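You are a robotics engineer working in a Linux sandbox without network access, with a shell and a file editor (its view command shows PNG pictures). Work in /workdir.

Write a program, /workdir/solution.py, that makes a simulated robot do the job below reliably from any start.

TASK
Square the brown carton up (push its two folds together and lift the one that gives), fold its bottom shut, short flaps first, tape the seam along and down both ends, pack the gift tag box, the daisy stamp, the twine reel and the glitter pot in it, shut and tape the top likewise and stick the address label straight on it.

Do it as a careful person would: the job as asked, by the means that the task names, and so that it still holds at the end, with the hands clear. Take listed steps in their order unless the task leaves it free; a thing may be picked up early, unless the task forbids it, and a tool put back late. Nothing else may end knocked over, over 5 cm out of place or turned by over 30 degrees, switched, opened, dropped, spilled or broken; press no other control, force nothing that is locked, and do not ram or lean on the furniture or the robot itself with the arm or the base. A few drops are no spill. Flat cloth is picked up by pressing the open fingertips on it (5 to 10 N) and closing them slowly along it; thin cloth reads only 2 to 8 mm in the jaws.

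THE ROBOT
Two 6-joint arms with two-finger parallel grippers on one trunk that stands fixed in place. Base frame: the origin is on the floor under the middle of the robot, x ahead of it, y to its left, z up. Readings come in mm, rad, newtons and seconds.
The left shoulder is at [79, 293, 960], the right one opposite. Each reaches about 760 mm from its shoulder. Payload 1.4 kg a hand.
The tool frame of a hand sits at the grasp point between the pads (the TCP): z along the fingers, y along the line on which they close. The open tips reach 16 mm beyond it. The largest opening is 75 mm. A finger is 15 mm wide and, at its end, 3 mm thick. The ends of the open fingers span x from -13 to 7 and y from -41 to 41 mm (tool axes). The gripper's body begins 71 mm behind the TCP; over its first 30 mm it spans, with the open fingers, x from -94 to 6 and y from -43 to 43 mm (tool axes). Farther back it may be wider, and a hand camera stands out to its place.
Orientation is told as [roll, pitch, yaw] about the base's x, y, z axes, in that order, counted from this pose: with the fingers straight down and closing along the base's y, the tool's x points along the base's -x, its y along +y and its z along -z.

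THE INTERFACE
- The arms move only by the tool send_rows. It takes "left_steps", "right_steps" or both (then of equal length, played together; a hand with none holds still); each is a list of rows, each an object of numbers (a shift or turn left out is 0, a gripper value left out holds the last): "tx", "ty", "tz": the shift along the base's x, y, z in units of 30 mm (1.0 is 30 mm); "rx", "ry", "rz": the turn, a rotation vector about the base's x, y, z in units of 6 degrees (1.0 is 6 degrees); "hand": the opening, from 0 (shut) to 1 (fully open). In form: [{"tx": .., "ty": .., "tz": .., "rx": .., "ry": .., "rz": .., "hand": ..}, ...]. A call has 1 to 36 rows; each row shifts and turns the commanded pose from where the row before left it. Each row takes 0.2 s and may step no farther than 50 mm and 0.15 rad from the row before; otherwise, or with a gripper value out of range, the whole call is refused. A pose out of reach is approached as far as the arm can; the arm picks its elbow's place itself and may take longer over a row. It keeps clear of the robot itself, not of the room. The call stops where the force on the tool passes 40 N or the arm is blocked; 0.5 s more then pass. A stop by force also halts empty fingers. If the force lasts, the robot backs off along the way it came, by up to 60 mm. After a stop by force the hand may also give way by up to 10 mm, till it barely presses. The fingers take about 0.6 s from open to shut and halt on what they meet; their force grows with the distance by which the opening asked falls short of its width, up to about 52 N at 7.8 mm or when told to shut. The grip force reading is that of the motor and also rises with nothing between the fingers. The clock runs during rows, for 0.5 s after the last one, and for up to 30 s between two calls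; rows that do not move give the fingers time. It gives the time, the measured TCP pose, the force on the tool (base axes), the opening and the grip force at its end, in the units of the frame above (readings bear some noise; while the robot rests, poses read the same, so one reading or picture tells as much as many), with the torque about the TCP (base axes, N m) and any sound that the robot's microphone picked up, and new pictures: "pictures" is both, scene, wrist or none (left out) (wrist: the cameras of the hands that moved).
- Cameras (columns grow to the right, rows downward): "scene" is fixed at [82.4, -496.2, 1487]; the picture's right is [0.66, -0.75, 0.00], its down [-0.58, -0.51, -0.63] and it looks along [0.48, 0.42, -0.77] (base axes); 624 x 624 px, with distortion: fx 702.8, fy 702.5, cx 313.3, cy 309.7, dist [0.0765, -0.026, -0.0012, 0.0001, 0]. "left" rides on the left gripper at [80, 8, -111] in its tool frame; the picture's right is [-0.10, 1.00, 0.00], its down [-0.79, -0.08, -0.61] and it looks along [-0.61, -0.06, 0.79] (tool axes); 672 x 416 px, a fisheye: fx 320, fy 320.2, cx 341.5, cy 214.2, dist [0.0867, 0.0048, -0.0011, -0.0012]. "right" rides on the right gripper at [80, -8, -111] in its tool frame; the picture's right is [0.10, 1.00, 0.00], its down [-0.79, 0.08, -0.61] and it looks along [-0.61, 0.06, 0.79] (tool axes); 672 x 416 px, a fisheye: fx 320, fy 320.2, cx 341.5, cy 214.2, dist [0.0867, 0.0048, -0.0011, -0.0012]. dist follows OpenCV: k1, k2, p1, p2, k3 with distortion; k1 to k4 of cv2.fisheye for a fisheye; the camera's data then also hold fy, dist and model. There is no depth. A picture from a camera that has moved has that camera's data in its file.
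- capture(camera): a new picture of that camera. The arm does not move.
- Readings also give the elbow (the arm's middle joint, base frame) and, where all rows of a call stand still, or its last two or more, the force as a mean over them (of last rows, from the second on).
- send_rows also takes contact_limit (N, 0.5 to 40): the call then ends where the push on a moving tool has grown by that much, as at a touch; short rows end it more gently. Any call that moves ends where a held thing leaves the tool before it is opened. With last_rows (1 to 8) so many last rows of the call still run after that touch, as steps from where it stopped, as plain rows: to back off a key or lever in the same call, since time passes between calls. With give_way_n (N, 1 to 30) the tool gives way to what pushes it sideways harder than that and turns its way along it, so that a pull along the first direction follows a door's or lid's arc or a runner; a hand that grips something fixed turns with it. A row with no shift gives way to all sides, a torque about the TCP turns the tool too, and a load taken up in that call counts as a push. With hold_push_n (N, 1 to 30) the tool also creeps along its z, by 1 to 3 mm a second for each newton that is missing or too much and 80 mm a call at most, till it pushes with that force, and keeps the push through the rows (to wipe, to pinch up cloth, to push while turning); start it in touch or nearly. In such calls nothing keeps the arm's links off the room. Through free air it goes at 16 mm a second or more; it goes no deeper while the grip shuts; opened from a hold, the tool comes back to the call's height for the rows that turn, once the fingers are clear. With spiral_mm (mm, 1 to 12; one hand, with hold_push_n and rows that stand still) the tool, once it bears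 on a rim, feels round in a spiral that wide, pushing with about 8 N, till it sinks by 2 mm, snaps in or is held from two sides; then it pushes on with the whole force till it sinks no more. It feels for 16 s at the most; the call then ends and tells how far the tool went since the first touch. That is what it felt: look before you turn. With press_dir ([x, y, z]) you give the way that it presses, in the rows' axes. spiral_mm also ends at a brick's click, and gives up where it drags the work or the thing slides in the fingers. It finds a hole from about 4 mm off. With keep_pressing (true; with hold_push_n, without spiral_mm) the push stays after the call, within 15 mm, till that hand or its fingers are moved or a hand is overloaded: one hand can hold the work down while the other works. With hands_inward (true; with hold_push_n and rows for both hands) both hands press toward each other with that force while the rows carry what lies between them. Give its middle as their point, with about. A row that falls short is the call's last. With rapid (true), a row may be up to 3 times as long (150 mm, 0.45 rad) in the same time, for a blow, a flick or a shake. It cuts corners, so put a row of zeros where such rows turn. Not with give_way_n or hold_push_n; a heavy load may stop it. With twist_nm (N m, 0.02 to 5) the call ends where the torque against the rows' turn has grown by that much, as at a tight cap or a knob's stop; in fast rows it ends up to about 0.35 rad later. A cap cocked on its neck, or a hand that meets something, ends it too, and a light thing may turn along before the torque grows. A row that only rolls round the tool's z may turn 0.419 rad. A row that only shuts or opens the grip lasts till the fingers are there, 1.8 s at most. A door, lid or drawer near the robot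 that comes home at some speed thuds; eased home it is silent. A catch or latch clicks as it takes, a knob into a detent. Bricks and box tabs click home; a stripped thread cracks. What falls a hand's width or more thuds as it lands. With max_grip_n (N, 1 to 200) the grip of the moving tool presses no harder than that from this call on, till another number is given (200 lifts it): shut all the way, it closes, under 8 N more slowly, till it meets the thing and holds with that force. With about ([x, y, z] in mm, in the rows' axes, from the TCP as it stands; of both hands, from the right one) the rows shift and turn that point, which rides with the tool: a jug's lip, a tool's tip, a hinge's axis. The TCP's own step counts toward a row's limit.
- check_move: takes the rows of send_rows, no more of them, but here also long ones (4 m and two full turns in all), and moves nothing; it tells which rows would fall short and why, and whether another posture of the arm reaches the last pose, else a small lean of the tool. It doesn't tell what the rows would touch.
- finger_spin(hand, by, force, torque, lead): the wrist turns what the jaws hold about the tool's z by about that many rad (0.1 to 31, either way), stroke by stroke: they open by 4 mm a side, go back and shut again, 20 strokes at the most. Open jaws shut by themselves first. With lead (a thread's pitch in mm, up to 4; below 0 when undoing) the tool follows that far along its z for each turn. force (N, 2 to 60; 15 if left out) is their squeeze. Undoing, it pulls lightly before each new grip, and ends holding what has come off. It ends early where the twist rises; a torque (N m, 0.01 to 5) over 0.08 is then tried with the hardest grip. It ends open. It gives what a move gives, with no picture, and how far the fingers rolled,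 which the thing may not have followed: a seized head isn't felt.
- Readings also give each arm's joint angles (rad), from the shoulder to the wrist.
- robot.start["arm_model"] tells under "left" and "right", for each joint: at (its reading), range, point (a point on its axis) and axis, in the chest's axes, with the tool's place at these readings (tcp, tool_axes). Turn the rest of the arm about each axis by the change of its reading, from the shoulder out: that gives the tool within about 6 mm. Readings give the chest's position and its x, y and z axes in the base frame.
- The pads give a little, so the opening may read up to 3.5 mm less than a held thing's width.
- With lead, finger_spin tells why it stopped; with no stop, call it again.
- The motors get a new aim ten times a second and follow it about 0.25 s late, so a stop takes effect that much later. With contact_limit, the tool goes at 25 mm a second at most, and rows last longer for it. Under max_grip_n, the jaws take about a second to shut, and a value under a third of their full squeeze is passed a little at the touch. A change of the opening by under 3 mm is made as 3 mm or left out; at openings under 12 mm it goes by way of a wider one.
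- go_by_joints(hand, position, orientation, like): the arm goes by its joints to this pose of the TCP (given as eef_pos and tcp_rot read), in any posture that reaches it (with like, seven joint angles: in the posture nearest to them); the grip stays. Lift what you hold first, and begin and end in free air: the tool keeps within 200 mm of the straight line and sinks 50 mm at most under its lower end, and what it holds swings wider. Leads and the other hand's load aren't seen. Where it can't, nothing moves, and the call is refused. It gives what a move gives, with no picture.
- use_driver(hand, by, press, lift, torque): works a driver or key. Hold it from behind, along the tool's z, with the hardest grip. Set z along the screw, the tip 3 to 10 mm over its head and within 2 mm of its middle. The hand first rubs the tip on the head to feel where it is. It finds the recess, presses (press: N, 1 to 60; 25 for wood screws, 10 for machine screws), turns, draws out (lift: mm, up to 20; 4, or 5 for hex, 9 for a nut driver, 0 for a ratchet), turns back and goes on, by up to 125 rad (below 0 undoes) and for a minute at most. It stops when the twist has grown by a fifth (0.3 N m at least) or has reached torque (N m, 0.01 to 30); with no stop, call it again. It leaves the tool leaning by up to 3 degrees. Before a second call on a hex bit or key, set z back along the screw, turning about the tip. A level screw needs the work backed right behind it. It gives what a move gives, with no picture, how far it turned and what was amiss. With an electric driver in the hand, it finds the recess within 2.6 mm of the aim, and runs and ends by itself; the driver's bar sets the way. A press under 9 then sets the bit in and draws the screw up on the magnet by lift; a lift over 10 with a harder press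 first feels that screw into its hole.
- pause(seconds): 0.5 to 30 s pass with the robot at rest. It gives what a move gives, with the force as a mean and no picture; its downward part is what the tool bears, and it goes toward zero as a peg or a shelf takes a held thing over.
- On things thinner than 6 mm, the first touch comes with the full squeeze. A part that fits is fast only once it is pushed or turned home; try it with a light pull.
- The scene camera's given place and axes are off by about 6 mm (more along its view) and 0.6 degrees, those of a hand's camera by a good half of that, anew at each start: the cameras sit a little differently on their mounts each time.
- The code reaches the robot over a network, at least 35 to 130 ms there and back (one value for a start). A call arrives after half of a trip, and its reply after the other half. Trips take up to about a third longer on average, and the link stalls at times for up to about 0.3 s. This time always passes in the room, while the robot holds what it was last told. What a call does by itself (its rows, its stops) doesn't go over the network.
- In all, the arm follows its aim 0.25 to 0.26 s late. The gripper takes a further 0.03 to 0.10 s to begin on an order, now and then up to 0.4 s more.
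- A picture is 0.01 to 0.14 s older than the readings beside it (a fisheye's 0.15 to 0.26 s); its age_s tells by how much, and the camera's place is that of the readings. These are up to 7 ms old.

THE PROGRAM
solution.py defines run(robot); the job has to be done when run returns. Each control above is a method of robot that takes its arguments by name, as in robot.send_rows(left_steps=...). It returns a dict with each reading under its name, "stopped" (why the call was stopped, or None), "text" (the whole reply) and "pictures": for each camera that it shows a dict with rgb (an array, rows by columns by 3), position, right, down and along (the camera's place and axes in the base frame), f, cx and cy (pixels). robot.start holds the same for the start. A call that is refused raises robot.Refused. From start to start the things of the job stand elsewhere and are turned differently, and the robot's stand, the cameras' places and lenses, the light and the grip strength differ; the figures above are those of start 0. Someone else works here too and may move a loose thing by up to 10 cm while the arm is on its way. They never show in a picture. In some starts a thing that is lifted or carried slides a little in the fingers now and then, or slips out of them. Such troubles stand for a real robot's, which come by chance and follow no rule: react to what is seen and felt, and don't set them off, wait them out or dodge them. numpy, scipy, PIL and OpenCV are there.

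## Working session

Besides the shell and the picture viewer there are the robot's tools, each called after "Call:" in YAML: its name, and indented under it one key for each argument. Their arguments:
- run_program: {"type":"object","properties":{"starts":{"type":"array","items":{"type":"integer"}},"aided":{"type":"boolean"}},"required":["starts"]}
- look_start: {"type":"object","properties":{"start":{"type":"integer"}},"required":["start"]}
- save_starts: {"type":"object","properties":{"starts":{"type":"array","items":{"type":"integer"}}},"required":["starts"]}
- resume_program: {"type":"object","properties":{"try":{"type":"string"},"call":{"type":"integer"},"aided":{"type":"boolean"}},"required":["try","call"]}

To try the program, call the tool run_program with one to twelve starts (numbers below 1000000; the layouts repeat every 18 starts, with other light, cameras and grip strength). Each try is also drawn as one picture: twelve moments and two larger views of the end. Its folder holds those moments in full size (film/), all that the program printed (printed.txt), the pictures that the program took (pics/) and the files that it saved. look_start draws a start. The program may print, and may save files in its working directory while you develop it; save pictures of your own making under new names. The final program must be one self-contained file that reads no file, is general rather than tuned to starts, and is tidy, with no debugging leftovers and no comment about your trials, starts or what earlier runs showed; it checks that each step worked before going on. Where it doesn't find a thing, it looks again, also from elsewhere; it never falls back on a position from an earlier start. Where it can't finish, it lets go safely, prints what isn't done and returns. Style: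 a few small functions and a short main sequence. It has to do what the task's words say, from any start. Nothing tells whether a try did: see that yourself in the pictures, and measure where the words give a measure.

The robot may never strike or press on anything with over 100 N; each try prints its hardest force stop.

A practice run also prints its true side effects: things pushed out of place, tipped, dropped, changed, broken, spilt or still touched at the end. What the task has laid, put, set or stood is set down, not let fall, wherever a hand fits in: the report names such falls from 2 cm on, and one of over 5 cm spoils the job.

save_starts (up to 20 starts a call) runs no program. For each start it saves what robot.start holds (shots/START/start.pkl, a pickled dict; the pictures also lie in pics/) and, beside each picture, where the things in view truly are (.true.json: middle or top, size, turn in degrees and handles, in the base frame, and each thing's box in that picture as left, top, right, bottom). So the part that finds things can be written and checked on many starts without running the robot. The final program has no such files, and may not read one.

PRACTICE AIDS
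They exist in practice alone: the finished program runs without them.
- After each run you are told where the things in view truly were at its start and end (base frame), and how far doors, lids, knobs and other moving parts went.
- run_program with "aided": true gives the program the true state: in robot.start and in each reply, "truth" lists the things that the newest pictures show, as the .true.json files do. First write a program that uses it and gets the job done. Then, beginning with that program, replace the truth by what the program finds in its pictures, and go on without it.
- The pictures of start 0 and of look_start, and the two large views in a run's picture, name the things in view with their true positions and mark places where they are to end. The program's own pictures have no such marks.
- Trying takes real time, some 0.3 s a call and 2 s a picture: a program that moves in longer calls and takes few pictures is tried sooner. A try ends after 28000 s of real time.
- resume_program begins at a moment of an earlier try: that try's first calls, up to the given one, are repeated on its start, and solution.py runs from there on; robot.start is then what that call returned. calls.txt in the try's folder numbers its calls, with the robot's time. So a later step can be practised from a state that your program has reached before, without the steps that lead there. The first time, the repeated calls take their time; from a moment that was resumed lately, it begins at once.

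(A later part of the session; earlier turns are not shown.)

```bash
cd /workdir; cat src/f_carton.py
```

```text
# ---------------------------------------------------------------- the carton

HALF = vec(78.5, 108.5, 51)
BOARD, FLAP, TOP = 3.5, 76.0, 53.0
PANELS = list(itertools.product(("short", "long"), (1, -1)))


class Carton:
    """The opened carton. Its frame sits in the middle: x across the seam, y along it, z to the end that is worked on."""

    def __init__(self, T, shear=0.0, folds=None):
        self.T, self.shear = T, shear
        self.folds = folds or {(kind, side, end): 0.0 for kind, side in PANELS for end in (1, -1)}

    def moved(self, T=None, shear=None):
        return Carton(self.T if T is None else T, self.shear if shear is None else shear, dict(self.folds))

    def wall(self, kind, side):
        """A wall's frame: x along it, y out of its outer face, z to the end that is worked on."""
        slant = turn(Z, self.shear)
        if kind == "short":
            return self.T @ pose(side * (HALF[1] - BOARD / 2) * Y, slant @ turn(Z, 90 - 90 * side))
        return self.T @ pose(slant @ X * side * (HALF[0] - BOARD / 2), turn(Z, -90 * side))

    def flap(self, kind, side, angle=None, end=1):
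        """A flap's frame: x along its crease, y out of its outer face, z to its free edge."""
        crease = pose((HALF[2] - 4 * (kind == "short")) * Z, turn(X, self.folds[kind, side, end] if angle is None else angle))
        return self.wall(kind, side) @ pose(R=turn(Y, 90 - 90 * end)) @ crease

    def blocks(self, but=()):
        parts = []
        for kind, side in PANELS:
            wide = HALF[0 if kind == "short" else 1]
            parts.append(block(self.wall(kind, side), (-wide, -2, -HALF[2]), (wide, 2, HALF[2] - 4)))
            parts += [block(self.flap(kind, side, end=end), (5 - wide, -2, 0), (wide - 5, 2, FLAP))
                      for end in (1, -1) if (kind, side, end) not in but]
        return parts


def lying(front, shear):
    """The carton on its side, given the place of the wall that lies on the mat."""
    return Carton(front @ pose(BOARD / 2 * Z, turn(Y, -90)) @ pose(turn(Z, shear) @ X * (HALF[0] - BOARD / 2)), shear)


def best(rig, arm, paths, things, opening, cost=0):
    """The mark and the path of the best of many paths for a hand at work."""
    marks = rate(arm, paths, rig.fixtures(*things), opening)
    merits = np.where(marks > 0, 100 + marks - cost, marks)
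    k = np.argmax(merits)
    note("choose", arm.side, (marks > 0).sum(), "of", len(marks), "mark", marks[k].round(1), "cost", np.round(100 + marks[k] - merits[k], 1), "along", paths[k, 1, :3, 2] * 100, "cam", paths[k, 1, :3, 0] * 100)
    return merits[k], paths[k]


def cheapest(costs, stiffness):
    """The total cost and the chain of neighbouring tool axes, one a step, that costs least."""
    totals, sources = costs[:, 0], []
    for cost in costs.T[1:]:
        ways = totals[NEIGHBOURS] + stiffness * TURNS
        sources.append(np.take_along_axis(NEIGHBOURS, ways.argmin(1)[:, None], 1)[:, 0])
        totals = ways.min(1) + cost
    chosen = [totals.argmin()]
    for source in reversed(sources):
        chosen.insert(0, source[chosen[0]])
    return totals.min(), chosen


def smoothest(rig, arm, poses, things, opening, costs, stiffness=1):
    """The merit and the path that takes at each step one of the poses (axes, step), keeping clear and turning little."""
    steps = np.arange(poses.shape[1])
    blocks = [[(T[k] if T.ndim > 2 else T, half) for T, half in rig.fixtures(*things)] for k in steps]
    marks = np.column_stack([rate(arm, poses[:, k:k + 1], blocks[k], opening) for k in steps])
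    costs = costs + np.where(marks > 0, 10 / (np.abs(marks) + 0.5), 100 - marks)
    for _ in range(25):
        total, chosen = cheapest(costs, stiffness)
        path = poses[chosen, steps]
        cuts = [k for k in steps[1:] if chosen[k] != chosen[k - 1]
                and rate(arm, slide(poses[chosen[k - 1], k], path[k], (0.3, 0.7))[None], blocks[k], opening) < 0.7 * marks[chosen, steps][k - 1:k + 1].min()]
        if not cuts or total > 100:
            break
        for k in cuts:
            costs[chosen[k - 1:k + 1], (k - 1, k)] += 2
    note("smooth", arm.side, _, round(total, 1), marks[chosen, steps], "along", path[[1, -3], :3, 2].ravel() * 100, "cam", path[-3, :3, 0] * 100)
    return 100 - total - 30 * len(cuts), path


def feasible(arm, merit, path):
    if merit <= 0:
        raise Trouble(f"the {arm.side} hand cannot get at its work")
    return path


def choose(rig, arm, paths, things, opening, cost=0):
    return feasible(arm, *best(rig, arm, paths, things, opening, cost))


def near(wanted, degrees):
    """The tool axes within an angle of the wanted ones, and how far off each is."""
    offs = np.degrees(np.linalg.norm(rotvec(ORIENTATIONS @ wanted.T), axis=1))
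    return np.concatenate([[wanted], ORIENTATIONS[offs < degrees]]), np.r_[0, offs[offs < degrees]]


def open_up(rig, front):
    """Pushes the two folds of the flat carton together and raises the one that gives."""
    left, right = rig.arms
    angles = vec(2, 2, 2, 2, 4, 12, 24, 35, 48, 62, 78, 97, 70, 45, 25)
    pushes = vec(0, 0, 4, 12, 24, 25, 22, 12, 6, 3, 2, 2, 0, 0, 0)
    late = np.interp(np.maximum.accumulate(angles), (47, 97), (0, 1))
    fronts = front @ pose(-60 * late[:, None] * Y)
    folds = (fronts @ pose((0, -105, BOARD), turn(X, -angles)) @ pose(-153.5 * Y))[:, :3, 3]
    tips = folds - np.r_[16, 14, np.full(11, 8), 20, 35][:, None] * front[:3, 1] + np.r_[45, np.interp(angles[1:], (2, 60), (-6, -10))][:, None] * Z
    stops = (fronts @ pose(vec([0, 118, 55], [0, 115, 5], *[[0, 109, 1 + 14 * (share > 0)] for share in late[2:]])))[:, :3, 3]
    leans = np.arange(-20, 61, 5.0)
    axes = front[:3, :3] @ turn(Y, -leans) @ facing((0, -0.17, -1), Y)
    plans = {right: choose(rig, right, tip_at(tips, axes[:, None]), [], 0, np.abs(leans) / 5)}
    axes, offs = near(front[:3, :3] @ facing((0.4, -0.45, -1), -X), 50)
    paths = tip_at(stops, turn(front[:3, 0], -18 * late) @ axes[:, None])
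    plans[left] = choose(rig, left, paths, lying(fronts, angles - 90).blocks(), 0, offs / 3)
    rig.grip({left: 0, right: 0})
    for arm in rig.arms:
        rig.travel(arm, plans[arm][0], [block(front, (-127, -255, 0), (127, 105, 8))])
    rig.move({arm: plans[arm][1] for arm in rig.arms}, speed=15, within=1.5)
    forces = {right: pushes[:, None] * (front[:3, :3] @ turn(X, -angles / 3) @ Y),
              left: -(0.9 * pushes[:, None] + 1) * front[:3, 1] - 7 * (late[:, None] == 0) * Z}
    rig.follow({left: [(plans[left][2], forces[left][2])]}, speed=5)
    for part, speed in ((slice(2, 5), 4), (slice(5, 8), 4), (slice(8, 9), 4), (slice(9, 12), 6), (slice(12, None), 15)):
        stopped = rig.follow({arm: list(zip(plans[arm][part], forces[arm][part])) for arm in rig.arms}, speed)
        state(rig, f"open {stopped and stopped[:50]}")
    rig.move({arm: pose(40 * Z - 25 * arm.sign * front[:3, 1]) @ plans[arm][-1] for arm in rig.arms})


def slide(start, goal, shares):
    return np.array([between(start, goal, share) for share in shares])


def stand_up(rig, carton, goal):
    """Takes the lying carton by its upper flap and rolls it upright over its far lower edge."""
    edge = pose((inv(carton.T) @ carton.flap("long", -1, end=-1) @ pose(FLAP * Z * (carton.folds["long", -1, -1] < 45)))[:3, 3])
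    tilts = vec(0, 0, 0, 12, 25, 38, 48, 58, 68, 79, 90, 90)
    start = carton.T @ edge @ pose(R=turn(Y, 90))
    stages = carton.moved(slide(start, goal @ edge, np.minimum(tilts / 75, 1)) @ pose(R=turn(Y, tilts - 90)) @ inv(edge))
    paths, costs = [], []
    for first, last, along, yaw, roll in itertools.product((-15, -25, -35, -45), (-10, 0, 10), (-40, 0, 40), range(-50, 51, 10), (0, 180)):
        flaps = stages.flap("long", 1, first + (last - first) * tilts / 90)
        flaps[:3] = pose(vec([-45, 0, 8], [-10, 0, -0.5 * abs(first)], [0, 0, 0]) @ start[:3, :3].T) @ flaps[:3]
        flaps[-1] = flaps[-1] @ pose((0, 0, 65))
        paths.append(flaps @ pose((along, 0, 42), turn(Y, yaw) @ turn(X, 180) @ turn(Z, roll)))
        costs.append((abs(first) + abs(last) + abs(along) / 2 + abs(yaw) / 2) / 12)
    options = {arm: best(rig, arm, np.array(paths), stages.blocks(but=[("long", 1, 1)]), np.r_[0.8, 0.8, np.zeros(8), 0.6, 0.6], np.array(costs)) for arm in rig.arms}
    arm = max(options, key=lambda arm: options[arm][0])
    plan = feasible(arm, *options[arm])
    rig.rest(rig.other(arm), carton.blocks())
    rig.grip({arm: 0.8})
    rig.travel(arm, plan[0], carton.blocks(), within=2)
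    rig.follow({arm: plan[1:3]}, speed=10)
    rig.grip({arm: 0}, rows=5)
    snap(rig, "pinched")
    rig.follow({arm: [*plan[3:7], *[(T, -1.5 * Z) for T in plan[7:-1]], plan[-2]]}, speed=12)
    rig.grip({arm: 0.6})
    rig.move({arm: plan[-1]}, speed=15)
    carton.T = goal


def lifted(T):
    return pose(40 * Z) @ T @ pose(-20 * Z)


def pinches(rig, arm, stages, kind, side, things=()):
    """A way to take an upright flap from above and to keep hold of it through the carton's stages, and to let go."""
    paths, costs = [], []
    middle = 0 if kind == "short" else side * arm.sign * 55
    for bend, height, along, yaw, roll in itertools.product((0, -7, -14), (52, 62), (-30, -15, 0, 15, 30), range(-50, 51, 10), (0, 180)):
        grips = stages.flap(kind, side, bend * np.clip(stages.shear / 40, 0, 1)) @ pose((middle + along, 0, height), turn(Y, yaw) @ turn(X, 180) @ turn(Z, roll))
        grips[[0, -1]] = lifted(grips[[0, -1]])
        paths.append(grips)
        costs.append((abs(along) + abs(yaw) / 2 - 2 * bend + height) / 12)
    return choose(rig, arm, np.array(paths), [*stages.blocks(but=[(kind, side, 1)]), *things], np.r_[0.5, 0.5, np.zeros(len(grips) - 4), 0.5, 0.5], np.array(costs))


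def pinch(rig, carton, plans, opening=0.5):
    """Takes hold of flaps as the first two poses of each hand's plan tell."""
    rig.grip({arm: opening for arm in plans})
    for arm, plan in plans.items():
        rig.travel(arm, plan[0], carton.blocks(), within=2)
    rig.follow({arm: plan[1:2] for arm, plan in plans.items()}, speed=12)
    rig.grip({arm: 0 for arm in plans}, rows=5)


def let_go(rig, arm, opening=0.5):
    rig.follow({arm: [arm.goal]})
    rig.grip({arm: opening})
    rig.move({arm: lifted(arm.goal)}, speed=15, within=4)


def square(rig, carton, spot, over=57):
    """Takes both short flaps, bends the carton past square so that it stays square, and sets it on the spot."""
    shears = np.r_[[carton.shear] * 2, np.linspace(carton.shear, over, 7), over / 2, 0, 0, 0]
    places = slide(carton.T @ pose(R=turn(Z, carton.shear / 2)), spot, np.r_[0, 0, 0, 0.4, 0.8, np.ones(8)]) @ pose(R=turn(Z, -shears / 2))
    places[:, 2, 3] += np.r_[0, 0, np.full(9, 10), -3, -3]
    stages = carton.moved(places, shears)
    plans = {arm: pinches(rig, arm, stages, "short", -arm.sign) for arm in rig.arms}
    pinch(rig, carton, plans)
    rig.follow({arm: plan[2:9] for arm, plan in plans.items()}, speed=12)
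    snap(rig, "over")
    rig.follow({arm: plan[9:-1] for arm, plan in plans.items()}, speed=12)
    carton.T, carton.shear = spot, 0.0


def hold_flap(rig, arm, carton, kind, side, spot=None):
    """Pinches an upright flap, to hold the carton by. Returns the way on which the hand can draw it to a spot."""
    stages = carton.moved(slide(carton.T, carton.T if spot is None else spot, (0, 0, 0.25, 0.5, 0.75, 1, 1)))
    plan = pinches(rig, arm, stages, kind, side)
    pinch(rig, carton, {arm: plan})
    return plan[2:-1]


def sweep(rig, arm, carton, kind, side, angles, things, radius=58):
    """The best way for shut fingers to come to a flap, to sweep it through these angles and to draw back."""
    frames, options = carton.flap(kind, side, angles), []
    stages = carton.moved()
    stages.folds[kind, side, 1] = angles + 2
    for along in (0, -20, 20) if kind == "short" else (0,):
        points = (frames @ pose(vec([along, 20, radius + 15], *[[along, 2, radius]] * (len(angles) - 2), [along, 22, radius])))[:, :3, 3]
        poses, slopes = touch(points, frames[:, :3, 1], DOWNWARD[:, None])
        rises = -DOWNWARD[..., 2] @ frames[:, :3, 2].T
        poses[..., :3, 3] += (np.maximum(-slopes, 0) * (FLAP - radius) / np.maximum(rises, 0.3))[..., None] * frames[:, :3, 1]
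        costs = abs(along) / 100 + 12 * np.maximum(np.interp(angles, (40, 80), (0.25, 0.1)) - slopes, 0)
        options.append(smoothest(rig, arm, poses, stages.blocks() + things, 0, costs))
    return feasible(arm, *max(options, key=lambda option: option[0]))


def fold_short(rig, arm, carton, side, press):
    """Sweeps a short flap down into the carton and lets its crease set, while the other hand holds the carton."""
    angles = np.r_[0, np.linspace(0, 150, 10), 112, 90]
    plan, other = sweep(rig, arm, carton, "short", side, angles, arm_blocks(rig.other(arm))), rig.other(arm)
    rig.grip({arm: 0})
    rig.travel(arm, plan[0], carton.blocks(), within=2)
    pushes = -carton.flap("short", side, angles)[:, :3, 1] * np.interp(angles, (0, 15, 90), (0, 3.5, 4.5))[:, None]
    backing = 2 * carton.wall("short", side)[:3, 1] - pushes * (1, 1, 0) - press * Z
    rig.work({arm: list(zip(plan, pushes))[1:-2], other: [(other.goal, push) for push in backing[1:-2]]})
    rig.take(rig.robot.pause(seconds=5))
    snap(rig, "folded")
    rig.follow({arm: plan[-2:], other: [other.goal] * 2}, speed=12)
    carton.folds["short", side, 1] = 88


def bend_long(rig, carton, side):
    """Pinches a long flap, bends it part of the way down and lets its crease set."""
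    angles, folded = vec(0, 0, 20, 40, 56, 32, 32), carton.moved()
    folded.folds["long", side, 1] = angles
    places = [(end * 92, end * yaw) for end in (1, -1) for yaw in range(0, 91, 10)] + list(itertools.product(range(-60, 61, 30), range(-40, 41, 10)))
    grips = np.array([pose((along, 0, 61), turn(Y, yaw) @ turn(X, 180) @ turn(Z, roll)) for along, yaw in places for roll in (0, 180)])
    paths = carton.flap("long", side, angles) @ grips[:, None] @ pose(-np.r_[45, np.zeros(5), 45][:, None] * Z)
    options = {arm: best(rig, arm, paths, folded.blocks(but=[("long", side, 1)]), np.r_[0.45, 0.45, 0, 0, 0, 0.35, 0.35]) for arm in rig.arms}
    arm = max(options, key=lambda arm: options[arm][0])
    plan = feasible(arm, *options[arm])
    rig.rest(rig.other(arm), carton.blocks())
    pinch(rig, carton, {arm: plan}, 0.45)
    arm.point = apply(inv(plan[1]) @ carton.flap("long", side, 0), (0, 0, 0))
    for T in plan[1:5]:
        rig.follow({arm: [(T, -6 * Z)]}, speed=12)
        brief(rig, arm.lag()[0])
    rig.take(rig.robot.pause(seconds=6))
    snap(rig, "bent")
    rig.follow({arm: [(plan[5], -4 * Z), plan[5]]}, speed=12)
    arm.point = TIP
    rig.grip({arm: 0.35})
    rig.move({arm: plan[-1]}, speed=12, within=6)
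    carton.folds["long", side, 1] = 32


def press_long(rig, carton):
    """Presses both long flaps down together, a hand on each, so that the carton stays where it is, and lets their creases set."""
    angles, paths = vec(28, 30, 45, 60, 75, 90, 70, 52), {}
    rig.grip({arm: 0 for arm in rig.arms})
    for arm in rig.arms:
        plan = sweep(rig, arm, carton, "long", -arm.sign, angles, [block(carton.T, (0, -400, TOP + 15), (400 * arm.sign, 400, 600))])
        rig.travel(arm, plan[0], carton.blocks(), within=2)
        pushes = -carton.flap("long", -arm.sign, angles)[:, :3, 1] * (0.6, 0.6, 1) * vec(0, 0, 3, 6, 8, 10, 0, 0)[:, None]
        paths[arm] = list(zip(plan, pushes))
    rig.work({arm: path[1:-2] for arm, path in paths.items()}, most=3)
    rig.take(rig.robot.pause(seconds=6))
    snap(rig, "pressed")
    rig.follow({arm: path[-2:] for arm, path in paths.items()}, speed=12)
    carton.folds["long", 1, 1] = carton.folds["long", -1, 1] = 52
    for arm in rig.arms:
        rig.rest(arm, carton.blocks())


def fold_end(rig, carton, spot):
    """Folds the four upper flaps, the short ones first, and leaves the carton on the spot. The right hand holds its short flap."""
    left, right = rig.arms
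    fold_short(rig, left, carton, 1, 12)
    locate(rig, carton)
    way = hold_flap(rig, left, carton, "long", 1, spot)
    let_go(rig, right)
    fold_short(rig, right, carton, -1, 10)
    rig.rest(right, carton.blocks())
    rig.follow({left: way}, speed=12)
    let_go(rig, left)
    carton.T = spot
    locate(rig, carton)


def weakness(arm, T, press):
    """By how many newtons a hand in these poses falls short of pressing down so hard."""
    return np.maximum(press - arm.strength(arm.joints(T)[0], -Z), 0)


def press_top(rig, arm, carton, places, press, things):
    """Presses shut fingertips on the taped top, at one of the places (x, y, cost) where they are clear of these things."""
    axes = ORIENTATIONS[touch(Z, Z, ORIENTATIONS)[1] > 0.3]
    points = places[:, None, None] * (1, 1, 0) + (TOP + vec(35, 0))[:, None] * Z
    paths = touch(apply(carton.T, points), Z, axes[:, None])[0].reshape(-1, 2, 4, 4)
    plan = choose(rig, arm, paths, things + carton.blocks(), 0, np.repeat(places[:, 2], len(axes)) + weakness(arm, paths[:, -1], press))
    note("press at", apply(inv(carton.T) @ plan[1], TIP), weakness(arm, plan[1], press))
    rig.grip({arm: 0})
    rig.travel(arm, plan[0], carton.blocks(), within=2)
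    rig.follow({arm: [plan[1], (plan[1], -press * Z)]}, speed=10)


def lift_off(rig, arm, carton):
    rig.follow({arm: [arm.goal, pose(45 * Z) @ arm.goal]}, speed=15)
    rig.rest(arm, carton.blocks())


def tip_over(rig, carton, spot):
    """Takes the carton between two fingertips and tips it on to its right side. The right hand lets it down and slips out."""
    left, right = rig.arms
    tilts = vec(0, 0, 0, 0, 10, 20, 30, 40, 50, 60, 70, 76, 82, 87, 90, 90)
    frames = slide(carton.T, spot, np.minimum(tilts / 60, 1)) @ pose(R=turn(Y, -tilts))
    frames[:, 2, 3] = TABLE + (HALF[2] + FLAP) * np.cos(np.radians(tilts)) + HALF[0] * np.sin(np.radians(tilts))
    stages, normals = carton.moved(frames), frames[:, :3, 0]
    outs, squeezes = HALF[0] + np.r_[30, 6, np.zeros(13), 30], np.r_[0, 0, 0, np.full(7, 6), 5, 4, 4, 4, 4, 0]
    points = frames[:, :3, 3] + 18 * frames[:, :3, 2]
    poses, slopes = touch(points + outs[:, None] * normals, normals, DOWNWARD[:, None])
    plans = {left: feasible(left, *smoothest(rig, left, poses, stages.blocks(), 0, 10 * np.maximum(0.2 - slopes, 0), 3))}
    tips = points - (outs + 3)[:, None] * normals
    tips[-5:] = (frames[-5:] @ pose((-HALF[0], 0, TOP)))[:, :3, 3] + vec(32, 30, 12, -15, -40)[:, None] * spot[:3, 0]
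    tips[-5:, 2] = TABLE + vec(24, 7, 6, 6, 15)
    paths, costs = [], []
    for first, least, yaw, side in itertools.product((10, 20, 30), (8, 13, 18), range(-50, 51, 10), (1, -1)):
        dips = np.interp(tilts, (20, 60, 70, 76, 82), (first, least, least, 22, 32))
        paths.append(tip_at(tips, slide(carton.T, spot, np.minimum(tilts / 60, 1))[:, :3, :3] @ turn(Z, yaw) @ turn(Y, dips) @ facing(X, side * Y)))
        costs.append(abs(yaw) / 15 + first / 20 + least / 2)
    plans[right] = choose(rig, right, np.array(paths), carton.moved(np.concatenate([frames[:9], pose(999 * Z) @ frames[9:]])).blocks(), 0, np.array(costs))
    rig.grip({left: 0, right: 0})
    for arm, plan in plans.items():
        rig.travel(arm, plan[0], carton.blocks(), within=2)
    rig.move({arm: plan[1] for arm, plan in plans.items()}, speed=12, within=2)
    forces = {left: -squeezes[:, None] * normals, right: (squeezes * np.interp(tilts, (70, 82), (1, 0)))[:, None] * normals}
    for k in range(2, len(tilts)):
        rig.follow({arm: [(plan[k], forces[arm][k])] for arm, plan in plans.items()}, speed=10)
        snap(rig, f"tip{tilts[k]}")
        note(*[arm.lag()[0] for arm in rig.arms])
    carton.T = frames[-1] @ pose(R=turn(X, 180))
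    carton.folds = {(kind, side, -end): angle for (kind, side, end), angle in carton.folds.items()}
```

```bash
cd /workdir; cat src/g_gun.py src/h_pack.py src/i_label.py
```

```text
# ---------------------------------------------------------------- the tape gun

ROLLER, ROLL = vec(142, -48, 0), vec(37, 12, 0)
GUN = vec(*[[x, -16, 0, 19] for x in range(-140, -20, 25)], *[[37 + 28 * np.cos(a), 12 + 28 * np.sin(a), 0, 32] for a in np.arange(7) * 0.9],
          [100, 0, 0, 27], [120, -30, 14, 14], [120, -30, -14, 14], [142, -48, 14, 13], [142, -48, -14, 13])


def gun_blocks(T):
    return [block(T, (-153, -27, -29), (-20, -5, 16)), block(T @ pose(ROLL), (-52, -45, -29), (52, 52, 29)), block(T, (80, -60, -29), (154, 30, 27))]


def gun_grip(at, lean, side):
    """The hand's pose on the handle, in the gun's frame: leaning toward the roll, the camera on the roll's side or not."""
    return pose((at, -16, -6), facing(turn(Y, -lean) @ -Z, side * X))


WORK_GRIP = gun_grip(-42, 0, 1)


def gun_on_seam(y, z, degrees):
    """The gun's pose in the carton's frame, with its roller at y, z and its nose pointing at an angle from the seam."""
    nose = turn(X, degrees) @ Y
    R = np.column_stack([nose, np.cross(nose, X), -X])
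    return pose(vec(0, y, z) - R @ ROLLER, R)


def hold_gun(arm, grip, weight=4.0):
    """Tells the arm that it holds the gun by this grip."""
    arm.held = np.column_stack([apply(inv(grip), GUN[:, :3]), GUN[:, 3]])
    arm.weight, arm.weight_at, arm.point = weight, apply(inv(grip), (25, 0, 0)), apply(inv(grip), ROLLER)


def hold_nothing(arm):
    arm.held, arm.weight, arm.point = np.zeros((0, 4)), 0.0, TIP


def plan_regrasp(rig, place):
    """A first grip on the lying gun and a place to lay it down in, from which the hand can take it the other way round."""
    arm, options = rig.right, []
    handle = pose((-70, -16, 0))
    swings = [(turned, shift) for turned in range(0, 111, 15) for shift in itertools.product((-60, -30, 0, 30), (-40, 0, 40, 80))]
    places = np.array([pose(vec(*shift, 0) @ rig.mat[:3, :3].T) @ place @ handle @ pose(R=turn(Z, turned)) @ inv(handle) for turned, shift in swings])
    costs = vec(*[turned / 15 + np.hypot(*shift) / 20 for turned, shift in swings])
    bodies = places[:, None] @ pose(GUN[:, :3])
    things = [part for name, group in rig.room.items() if name not in ("table", "gun") for part in group]
    free = ((distances(bodies[..., :3, 3], things) - GUN[:, 3]).min(1) > 15) & ((inv(rig.mat) @ bodies)[:, 5:, 0, 3].min(1) > TABLE_EDGE + 20)
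    free &= (inv(rig.mat) @ bodies)[..., 1, 3].max(1) < -MAT[1] + 20
    ups = pose(vec(0, 60)[:, None] * Z)
    things += rig.room["table"]
    second = np.where(free, rate(arm, ups @ (places @ WORK_GRIP)[:, None], things, 0.7), -99)
    for at, lean in itertools.product((-70, -95, -120), (0, 15, 30, 45)):
        grip = gun_grip(at, lean, -1)
        paths = ups @ (np.stack(np.broadcast_arrays(place, places), 1) @ grip)[:, :, None]
        marks = np.minimum(rate(arm, paths.reshape(-1, 4, 4, 4), things + [gun_blocks(np.repeat(paths[:, :, 0] @ inv(grip), 2, 1))[1]][:0], 0.7), second)
        merits = np.where(marks > 0, 100 + np.minimum(marks, 6) - costs + at / 10, marks)
        options.append((merits.max(), (grip, places[merits.argmax()])))
    note("regrasp", [round(o[0]) for o in options])
    return feasible(arm, *max(options, key=lambda option: option[0]))


def lift_gun(rig, place, grip, things):
    arm = rig.right
    rig.grip({arm: 0.7})
    rig.travel(arm, pose(60 * Z) @ place @ grip, things)
    rig.move({arm: place @ grip}, speed=15, within=1.5)
    rig.grip({arm: 0}, rows=6)
    hold_gun(arm, grip)
    rig.room["gun"] = []
    rig.move({arm: pose(30 * Z) @ place @ grip}, speed=10)


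def lay_gun(rig, place, grip, things):
    arm = rig.right
    rig.travel(arm, pose(30 * Z) @ place @ grip, things, speed=25)
    rig.move({arm: place @ grip}, speed=6)
    hold_nothing(arm)
    let_go(rig, arm, 0.7)
    rig.room["gun"] = gun_blocks(place)


def back_wall(rig, carton):
    """Sets the left hand's open fingertips against the left end."""
    arm, leans = rig.left, np.arange(50, 96, 5.0)
    axes = carton.T[:3, :3] @ np.concatenate([turn(X, -leans) @ facing(-Z, side * Y) for side in (1, -1)])
    paths = touch(apply(carton.T, [(0, HALF[1] + out, TOP - 22) for out in (25, 1)]), carton.T[:3, 1], axes[:, None])[0]
    plan = choose(rig, arm, paths, carton.blocks() + arm_blocks(rig.right), 1, np.tile(np.abs(leans - 80) / 4, 2))
    rig.grip({arm: 1})
    rig.travel(arm, plan[0], carton.blocks(), within=3)
    rig.move({arm: plan[1]}, speed=10, within=2)


def hold_seam(rig, carton):
    """Closes both long flaps with the left hand's fingers, drawing them together toward the seam."""
    arm = rig.left
    lean, y = vec(*itertools.product(range(10, 61, 5), (50, 75))).T
    axes = carton.T[:3, :3] @ turn(X, -lean) @ facing(-Z, Y)
    paths = touch(apply(carton.T, y[:, None, None] * Y + (TOP + vec(72, 35, 15, 0))[:, None] * Z), Z, axes[:, None])[0]
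    shut = carton.moved()
    shut.folds["long", 1, 1] = shut.folds["long", -1, 1] = 90
    plan = choose(rig, arm, paths, shut.blocks() + arm_blocks(rig.right), 1, weakness(arm, paths[:, -1], 14) + y / 25)
    rig.travel(arm, plan[0], carton.blocks(), within=2)
    for T, press, opening in zip([*plan[1:], plan[-1]], (2, 5, 7, 11), (1, 0.7, 0.4, 0.3)):
        arm.opening = opening
        rig.work({arm: [(T, -press * Z)]}, most=3)
    carton.folds = shut.folds


def steady(rig, carton, stops, press):
    """Presses the left hand's fingertips on the taped top, clear of the gun's further way."""
    guns = carton.T @ np.array([gun_on_seam(*stop[:3]) for stop in stops[::2]])
    things = [part for T in guns for part in gun_blocks(T) + arm_blocks(rig.right, T @ WORK_GRIP, 0.3)]
    press_top(rig, rig.left, carton, vec(*[(x, y, x / 9) for x in (0, 20, 40, 60) for y in (-60, -30, 0, 30, 60)]), press, things)


def roll(rig, carton, stops, backing=0.0, press=0.0, speed=6):
    """Takes the roller through stops (y, z, the nose's angle, push along y, push along z). The left hand may back the carton and press on it."""
    left, right = rig.arms
    pushes = vec(*[(0, *stop[3:]) for stop in stops]) @ carton.T[:3, :3].T
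    paths = {right: [(carton.T @ gun_on_seam(*stop[:3]) @ WORK_GRIP, push) for stop, push in zip(stops, pushes)]}
    if backing:
        paths[left] = [(left.goal, -backing * push * (1, 1, 0) - press * Z) for push in pushes]
    return rig.work(paths, speed, within=4, most=3, log=lambda: gunlog(rig, f"{right.push}", WORK_GRIP))


def tape(rig, carton):
    """Runs the gun up the right end, along the seam and down the left end, and cuts the tape there."""
    left, right = rig.arms
    end, top, low = HALF[1] + 12, TOP + 11, TOP - 48
    rig.travel(right, carton.T @ gun_on_seam(-end - 45, low, 268) @ WORK_GRIP, carton.blocks(), speed=25)
    back_wall(rig, carton)
    rig.move({right: carton.T @ gun_on_seam(-end - 10, low, 268) @ WORK_GRIP}, speed=10, within=2)
    roll(rig, carton, [(-end, low, 268, 0, 0), (-end, low, 268, 7, 0), (-end, TOP - 16, 264, 7, 0), (-end, TOP - 14, 264, 0, 0)], 1)
    snap(rig, "wall")
    rig.move({left: pose(25 * carton.T[:3, 1]) @ left.goal}, speed=15)
    locate(rig, carton)
    hold_seam(rig, carton)
    roll(rig, carton, [(-end - 2, TOP + 5, 260, 0, 0), (-end + 8, top + 3, 258, 0, 0), (-98, top, 256, 0, -3), (-95, top, 256, 0, -11)])
    snap(rig, "corner")
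    lift_off(rig, left, carton)
    roll(rig, carton, [(y, top, 243 - y / 8, 0.5, -11) for y in (-55, -10, 35, 80)], speed=10)
    snap(rig, "along")
    stops = [(80, top, 233, 0, -11), (96, top, 230, 0.5, -9), (104, top, 229, 0.5, -2), (end + 3, top - 3, 228, 0.5, 0), (end + 4, TOP - 14, 226, 0, -0.5),
             (end, TOP - 16, 225, -6, 0), (end, low, 224, -6, -0.5), (end, low, 240, -5, 0), (end, low, 255, -3, 0), (end + 30, low + 10, 255, 0, 0)]
    steady(rig, carton, stops, 25)
    snap(rig, "steady")
    roll(rig, carton, stops[1:5])
    roll(rig, carton, stops[5:7], 0.5, 25)
    snap(rig, "down")
    roll(rig, carton, stops[7:], 0.5, 25)
    snap(rig, "cut")
    lift_off(rig, left, carton)


# ---------------------------------------------------------------- the goods

# Name: length, width, height, whether it is round, and its place on the carton's floor.
GOODS = {"gift tag box": (70, 45, 28, False, (41, 26)), "daisy stamp": (50, 36, 25, False, (-17, 34)),
         "twine reel": (44, 44, 34, True, (-16, -35)), "glitter pot": (40, 40, 34, True, (40, -37))}
PAD, FLOOR = vec(-3, 0, 7), -45.5


def item_block(name, T):
    length, width, height, is_round, _ = GOODS[name]
    half = vec(length, width) / 2 * (0.9 if is_round else 1)
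    return block(T, (*-half, 0), (*half, height))


def item_grip(name, lean):
    """The hand's pose on a thing, in the thing's frame, leaning so that the camera rises."""
    R = turn(Y, lean) @ DOWN
    return pose((GOODS[name][2] - 8) * Z - R @ PAD, R)


def plan_stowing(rig, arm, carton, name, things):
    """How to lean the hand on a thing, and its way down into the carton, which is hardly longer than the hand."""
    _, width, _, _, (x, y) = GOODS[name]
    options = vec(*itertools.product(range(5, 31, 5), (90, -90), (-10, -5, 0, 5, 10), range(-4, 21, 4), (4, 8, 12)))
    lean, side, yaw, tilt, drop = options.T[..., None]
    shares, heights = vec(0, 0.4, 1, 1, 1), vec(160, 110, 70, 35, 0) + drop + width / 2 * np.abs(np.sin(np.radians(tilt)))
    places = pose(vec(0, y, FLOOR) + x * shares[:, None] * X + heights[..., None] * Z, turn(Y, -tilt * shares - 8 * (1 - shares)) @ turn(Z, side + yaw))
    paths = carton.T @ places @ item_grip(name, lean)
    marks = rate(arm, paths, rig.around(arm, *carton.blocks(), *things), (width + 4) / 75, touching=False)
    k = np.argmax(np.where(marks > 0, marks - drop[:, 0] / 12, marks - 9))
    note("stow", name, options[k], marks[k].round(1))
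    return lean[k, 0], feasible(arm, marks[k] + 2, paths[k])


def grips_on(name, place, lean):
    """All ways down to a grip on a thing that stands in this place."""
    grips = place @ pose(R=turn(Z, np.arange(0, 360, 15 if GOODS[name][3] else 180))) @ item_grip(name, np.reshape(lean, (-1, 1)))
    return pose(vec(50, 0)[:, None] * Z) @ grips.reshape(-1, 1, 4, 4)


def pick(rig, arm, name, place, plan, things):
    width = GOODS[name][1]
    rig.grip({arm: (width + 24) / 75})
    rig.travel(arm, plan[0], [*things, item_block(name, place)], within=2)
    snap(rig, "above", arm)
    rig.move({arm: plan[1]}, speed=12, within=1.5)
    rig.grip({arm: 0}, rows=7, max_grip_n=20)
    note("width", arm.width, truth_goods(rig).get(name)[:3, 3] - apply(arm.now(), PAD))
    arm.held = vec([*PAD[:2], 14, 30])
    rig.move({arm: plan[0]}, speed=12)


def put(rig, arm, name, way, things):
    rig.travel(arm, way[0], things, speed=30, within=2)
    for T in way[1:]:
        rig.move({arm: T}, speed=10, within=2)
    snap(rig, "down")
    note(things_of(rig, name))
    hold_nothing(arm)
    rig.grip({arm: (GOODS[name][1] + 7) / 75}, max_grip_n=200)
    note(things_of(rig, name))
    rig.follow({arm: way[-2::-1]}, speed=12)


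def pass_on(rig, name, place, lean, things):
    """The left hand sets a thing down where the right one can take it with this lean. Returns that place."""
    left, right = rig.arms
    opening, leans = (GOODS[name][1] + 24) / 75, vec(-30, -15, 0, 15)
    spots = [rig.mat @ flat_pose(x, y, yaw, 0) for x in (-190, -160, -130, -100) for y in (100, 130, 160, 190) for yaw in range(0, 360, 30)]
    room = [part for group in rig.room.values() for part in group] + list(things)
    takes = np.array([grips_on(name, spot, lean)[0] for spot in spots])
    second = rate(right, takes, room, opening).reshape(-1, 2, 6).max(1).repeat(2, 0).ravel()
    firsts = grips_on(name, place, leans).reshape(len(leans), -1, 2, 4, 4)
    first = rate(left, firsts.reshape(-1, 2, 4, 4), room, opening).reshape(len(leans), -1)
    lays = pose(vec(50, 2)[:, None] * Z) @ (np.array(spots) @ item_grip(name, leans[:, None]))[:, :, None]
    marks = np.minimum(np.minimum(rate(left, lays.reshape(-1, 2, 4, 4), room, opening).reshape(len(leans), -1), second), first.max(1)[:, None])
    i, j = np.unravel_index(marks.argmax(), marks.shape)
    note("pass", leans[i], marks[i, j].round(1), spots[j][:2, 3], heading(spots[j]).round())
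    pick(rig, left, name, place, feasible(left, marks[i, j], firsts[i, first[i].argmax()]), things)
    put(rig, left, name, lays[i, j], things)
    rig.rest(left, things)
    return spots[j]


def pack(rig, arm, carton, name, places, packed):
    _, width, _, _, slot = GOODS[name]
    place = places.pop(name)
    rig.room["goods"] = [item_block(*item) for item in places.items()]
    lean, way = plan_stowing(rig, arm, carton, name, [item_block(*item) for item in packed.items()])
    if arm is rig.right:
        rig.rest(arm, carton.blocks())
        place = pass_on(rig, name, place, lean, carton.blocks())
    pick(rig, arm, name, place, choose(rig, arm, grips_on(name, place, lean), carton.blocks(), (width + 24) / 75), carton.blocks())
    put(rig, arm, name, way, carton.blocks())
    packed[name] = carton.T @ pose((*slot, FLOOR), turn(Z, 90))


# ---------------------------------------------------------------- the label

LABEL, PINCHED = vec(57, 38), 13


def label_ways(frames, tips, dips):
    """Paths of the fingertips through points of a label's frames, jaws above and below it, and what each costs."""
    options = vec(*itertools.product(dips, (0, -15, 15), (1, -1)))
    axes = np.array([turn(Y, dip) @ turn(Z, yaw) @ facing(X, side * Y) for dip, yaw, side in options])
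    return frames @ tip_at(tips, axes[:, None]), options[:, 0] / 6 + np.abs(options[:, 1]) / 8


def plan_label(rig, carton, place):
    """The left hand's way to peel the label off its feeder, and its way to lay it on the far half of the top, far end first."""
    arm, end = rig.left, (PINCHED - LABEL[0]) * X
    things = [part for name, group in rig.room.items() if name != "label" for part in group] + carton.blocks()
    takes, take_costs = label_ways(place, end + vec([-35, 0, 0], [0, 0, 0], [-5, 0, 35], [-15, 0, 90]), range(10, 46, 5))
    arc = LABEL[0] * X + turn(Y, vec(50, 50, 35, 20, 10, 3, 3)) @ (end - (LABEL[0] - 2) * X) + vec([0, 0, 20], *[[0, 0, 0]] * 5, [-45, 0, 12])
    lays, lay_costs = label_ways(carton.T @ pose((33, 0, TOP), turn(Z, -90)), arc, range(25, 61, 5))
    take_marks, lay_marks = rate(arm, takes, things, 0.35).reshape(-1, 6), rate(arm, lays, things, 0.1).reshape(-1, 6)
    take_merits = np.where(take_marks > 0, 50 + take_marks - take_costs.reshape(-1, 6), -99)
    lay_merits = np.where(lay_marks > 0, 50 + lay_marks - lay_costs.reshape(-1, 6), -99)
    merits = take_merits.max(0) + lay_merits.max(0)
    k = merits.argmax()
    note("label", k, take_merits[:, k].argmax() * 5 + 10, lay_merits[:, k].argmax() * 5 + 25, merits)
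    return feasible(arm, merits[k], (takes[6 * take_merits[:, k].argmax() + k], lays[6 * lay_merits[:, k].argmax() + k]))


def smooth_down(rig, carton, place):
    """Presses the right hand's fingertips on the label all over, place by place."""
    arm = rig.right
    spots = vec(*[(x * (1 if y else -1), y, 0) for y in (-26, 0, 26) for x in np.linspace(48, -48, 7)])
    axes = ORIENTATIONS[touch(Z, Z, ORIENTATIONS)[1] > 0.3]
    plan = choose(rig, arm, touch(apply(place, spots), Z, axes[:, None])[0], carton.blocks() + arm_blocks(rig.left), 0, 8 * axes[:, 2, 2])
    rig.travel(arm, pose(12 * Z) @ plan[0], carton.blocks(), within=2)
    dabs = [goal for T in plan for goal in (pose(9 * Z) @ T, pose(9 * Z) @ T, T, (T, -9 * Z), (T, -9 * Z), (T, -9 * Z), T, pose(9 * Z) @ T)]
    if rig.follow({arm: dabs}, speed=20):
        raise Trouble("the hand was stopped as it pressed the label down")


def stick_label(rig):
    left, carton = rig.left, rig.carton
    take, lay = plan_label(rig, carton, find_label(rig))
    rig.grip({left: 0.35})
    rig.travel(left, take[0], carton.blocks(), within=1.5)
    rig.move({left: take[1]}, speed=8, within=1.5)
    rig.grip({left: 0}, rows=6)
    rig.room["label"] = []
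    rig.follow({left: take[2:]}, speed=6)
    left.held = vec([0, 0, 50, 40], [0, 0, 90, 45])
    rig.travel(left, lay[0], carton.blocks(), speed=25, within=2)
    hold_nothing(left)
    snap(rig, "over")
    rig.follow({left: lay[1:-1]}, speed=6)
    press_top(rig, rig.right, carton, vec([33, -10, 0]), 8, arm_blocks(left))
    rig.grip({left: 0.12})
    rig.move({left: lay[-1]}, speed=5)
    for arm in rig.arms:
        lift_off(rig, arm, carton)
    locate(rig, carton)
    smooth_down(rig, carton, carton.T @ pose((35, -2, TOP), turn(Z, -90)))
    lift_off(rig, rig.right, carton)
    snap(rig, "labelled")
```

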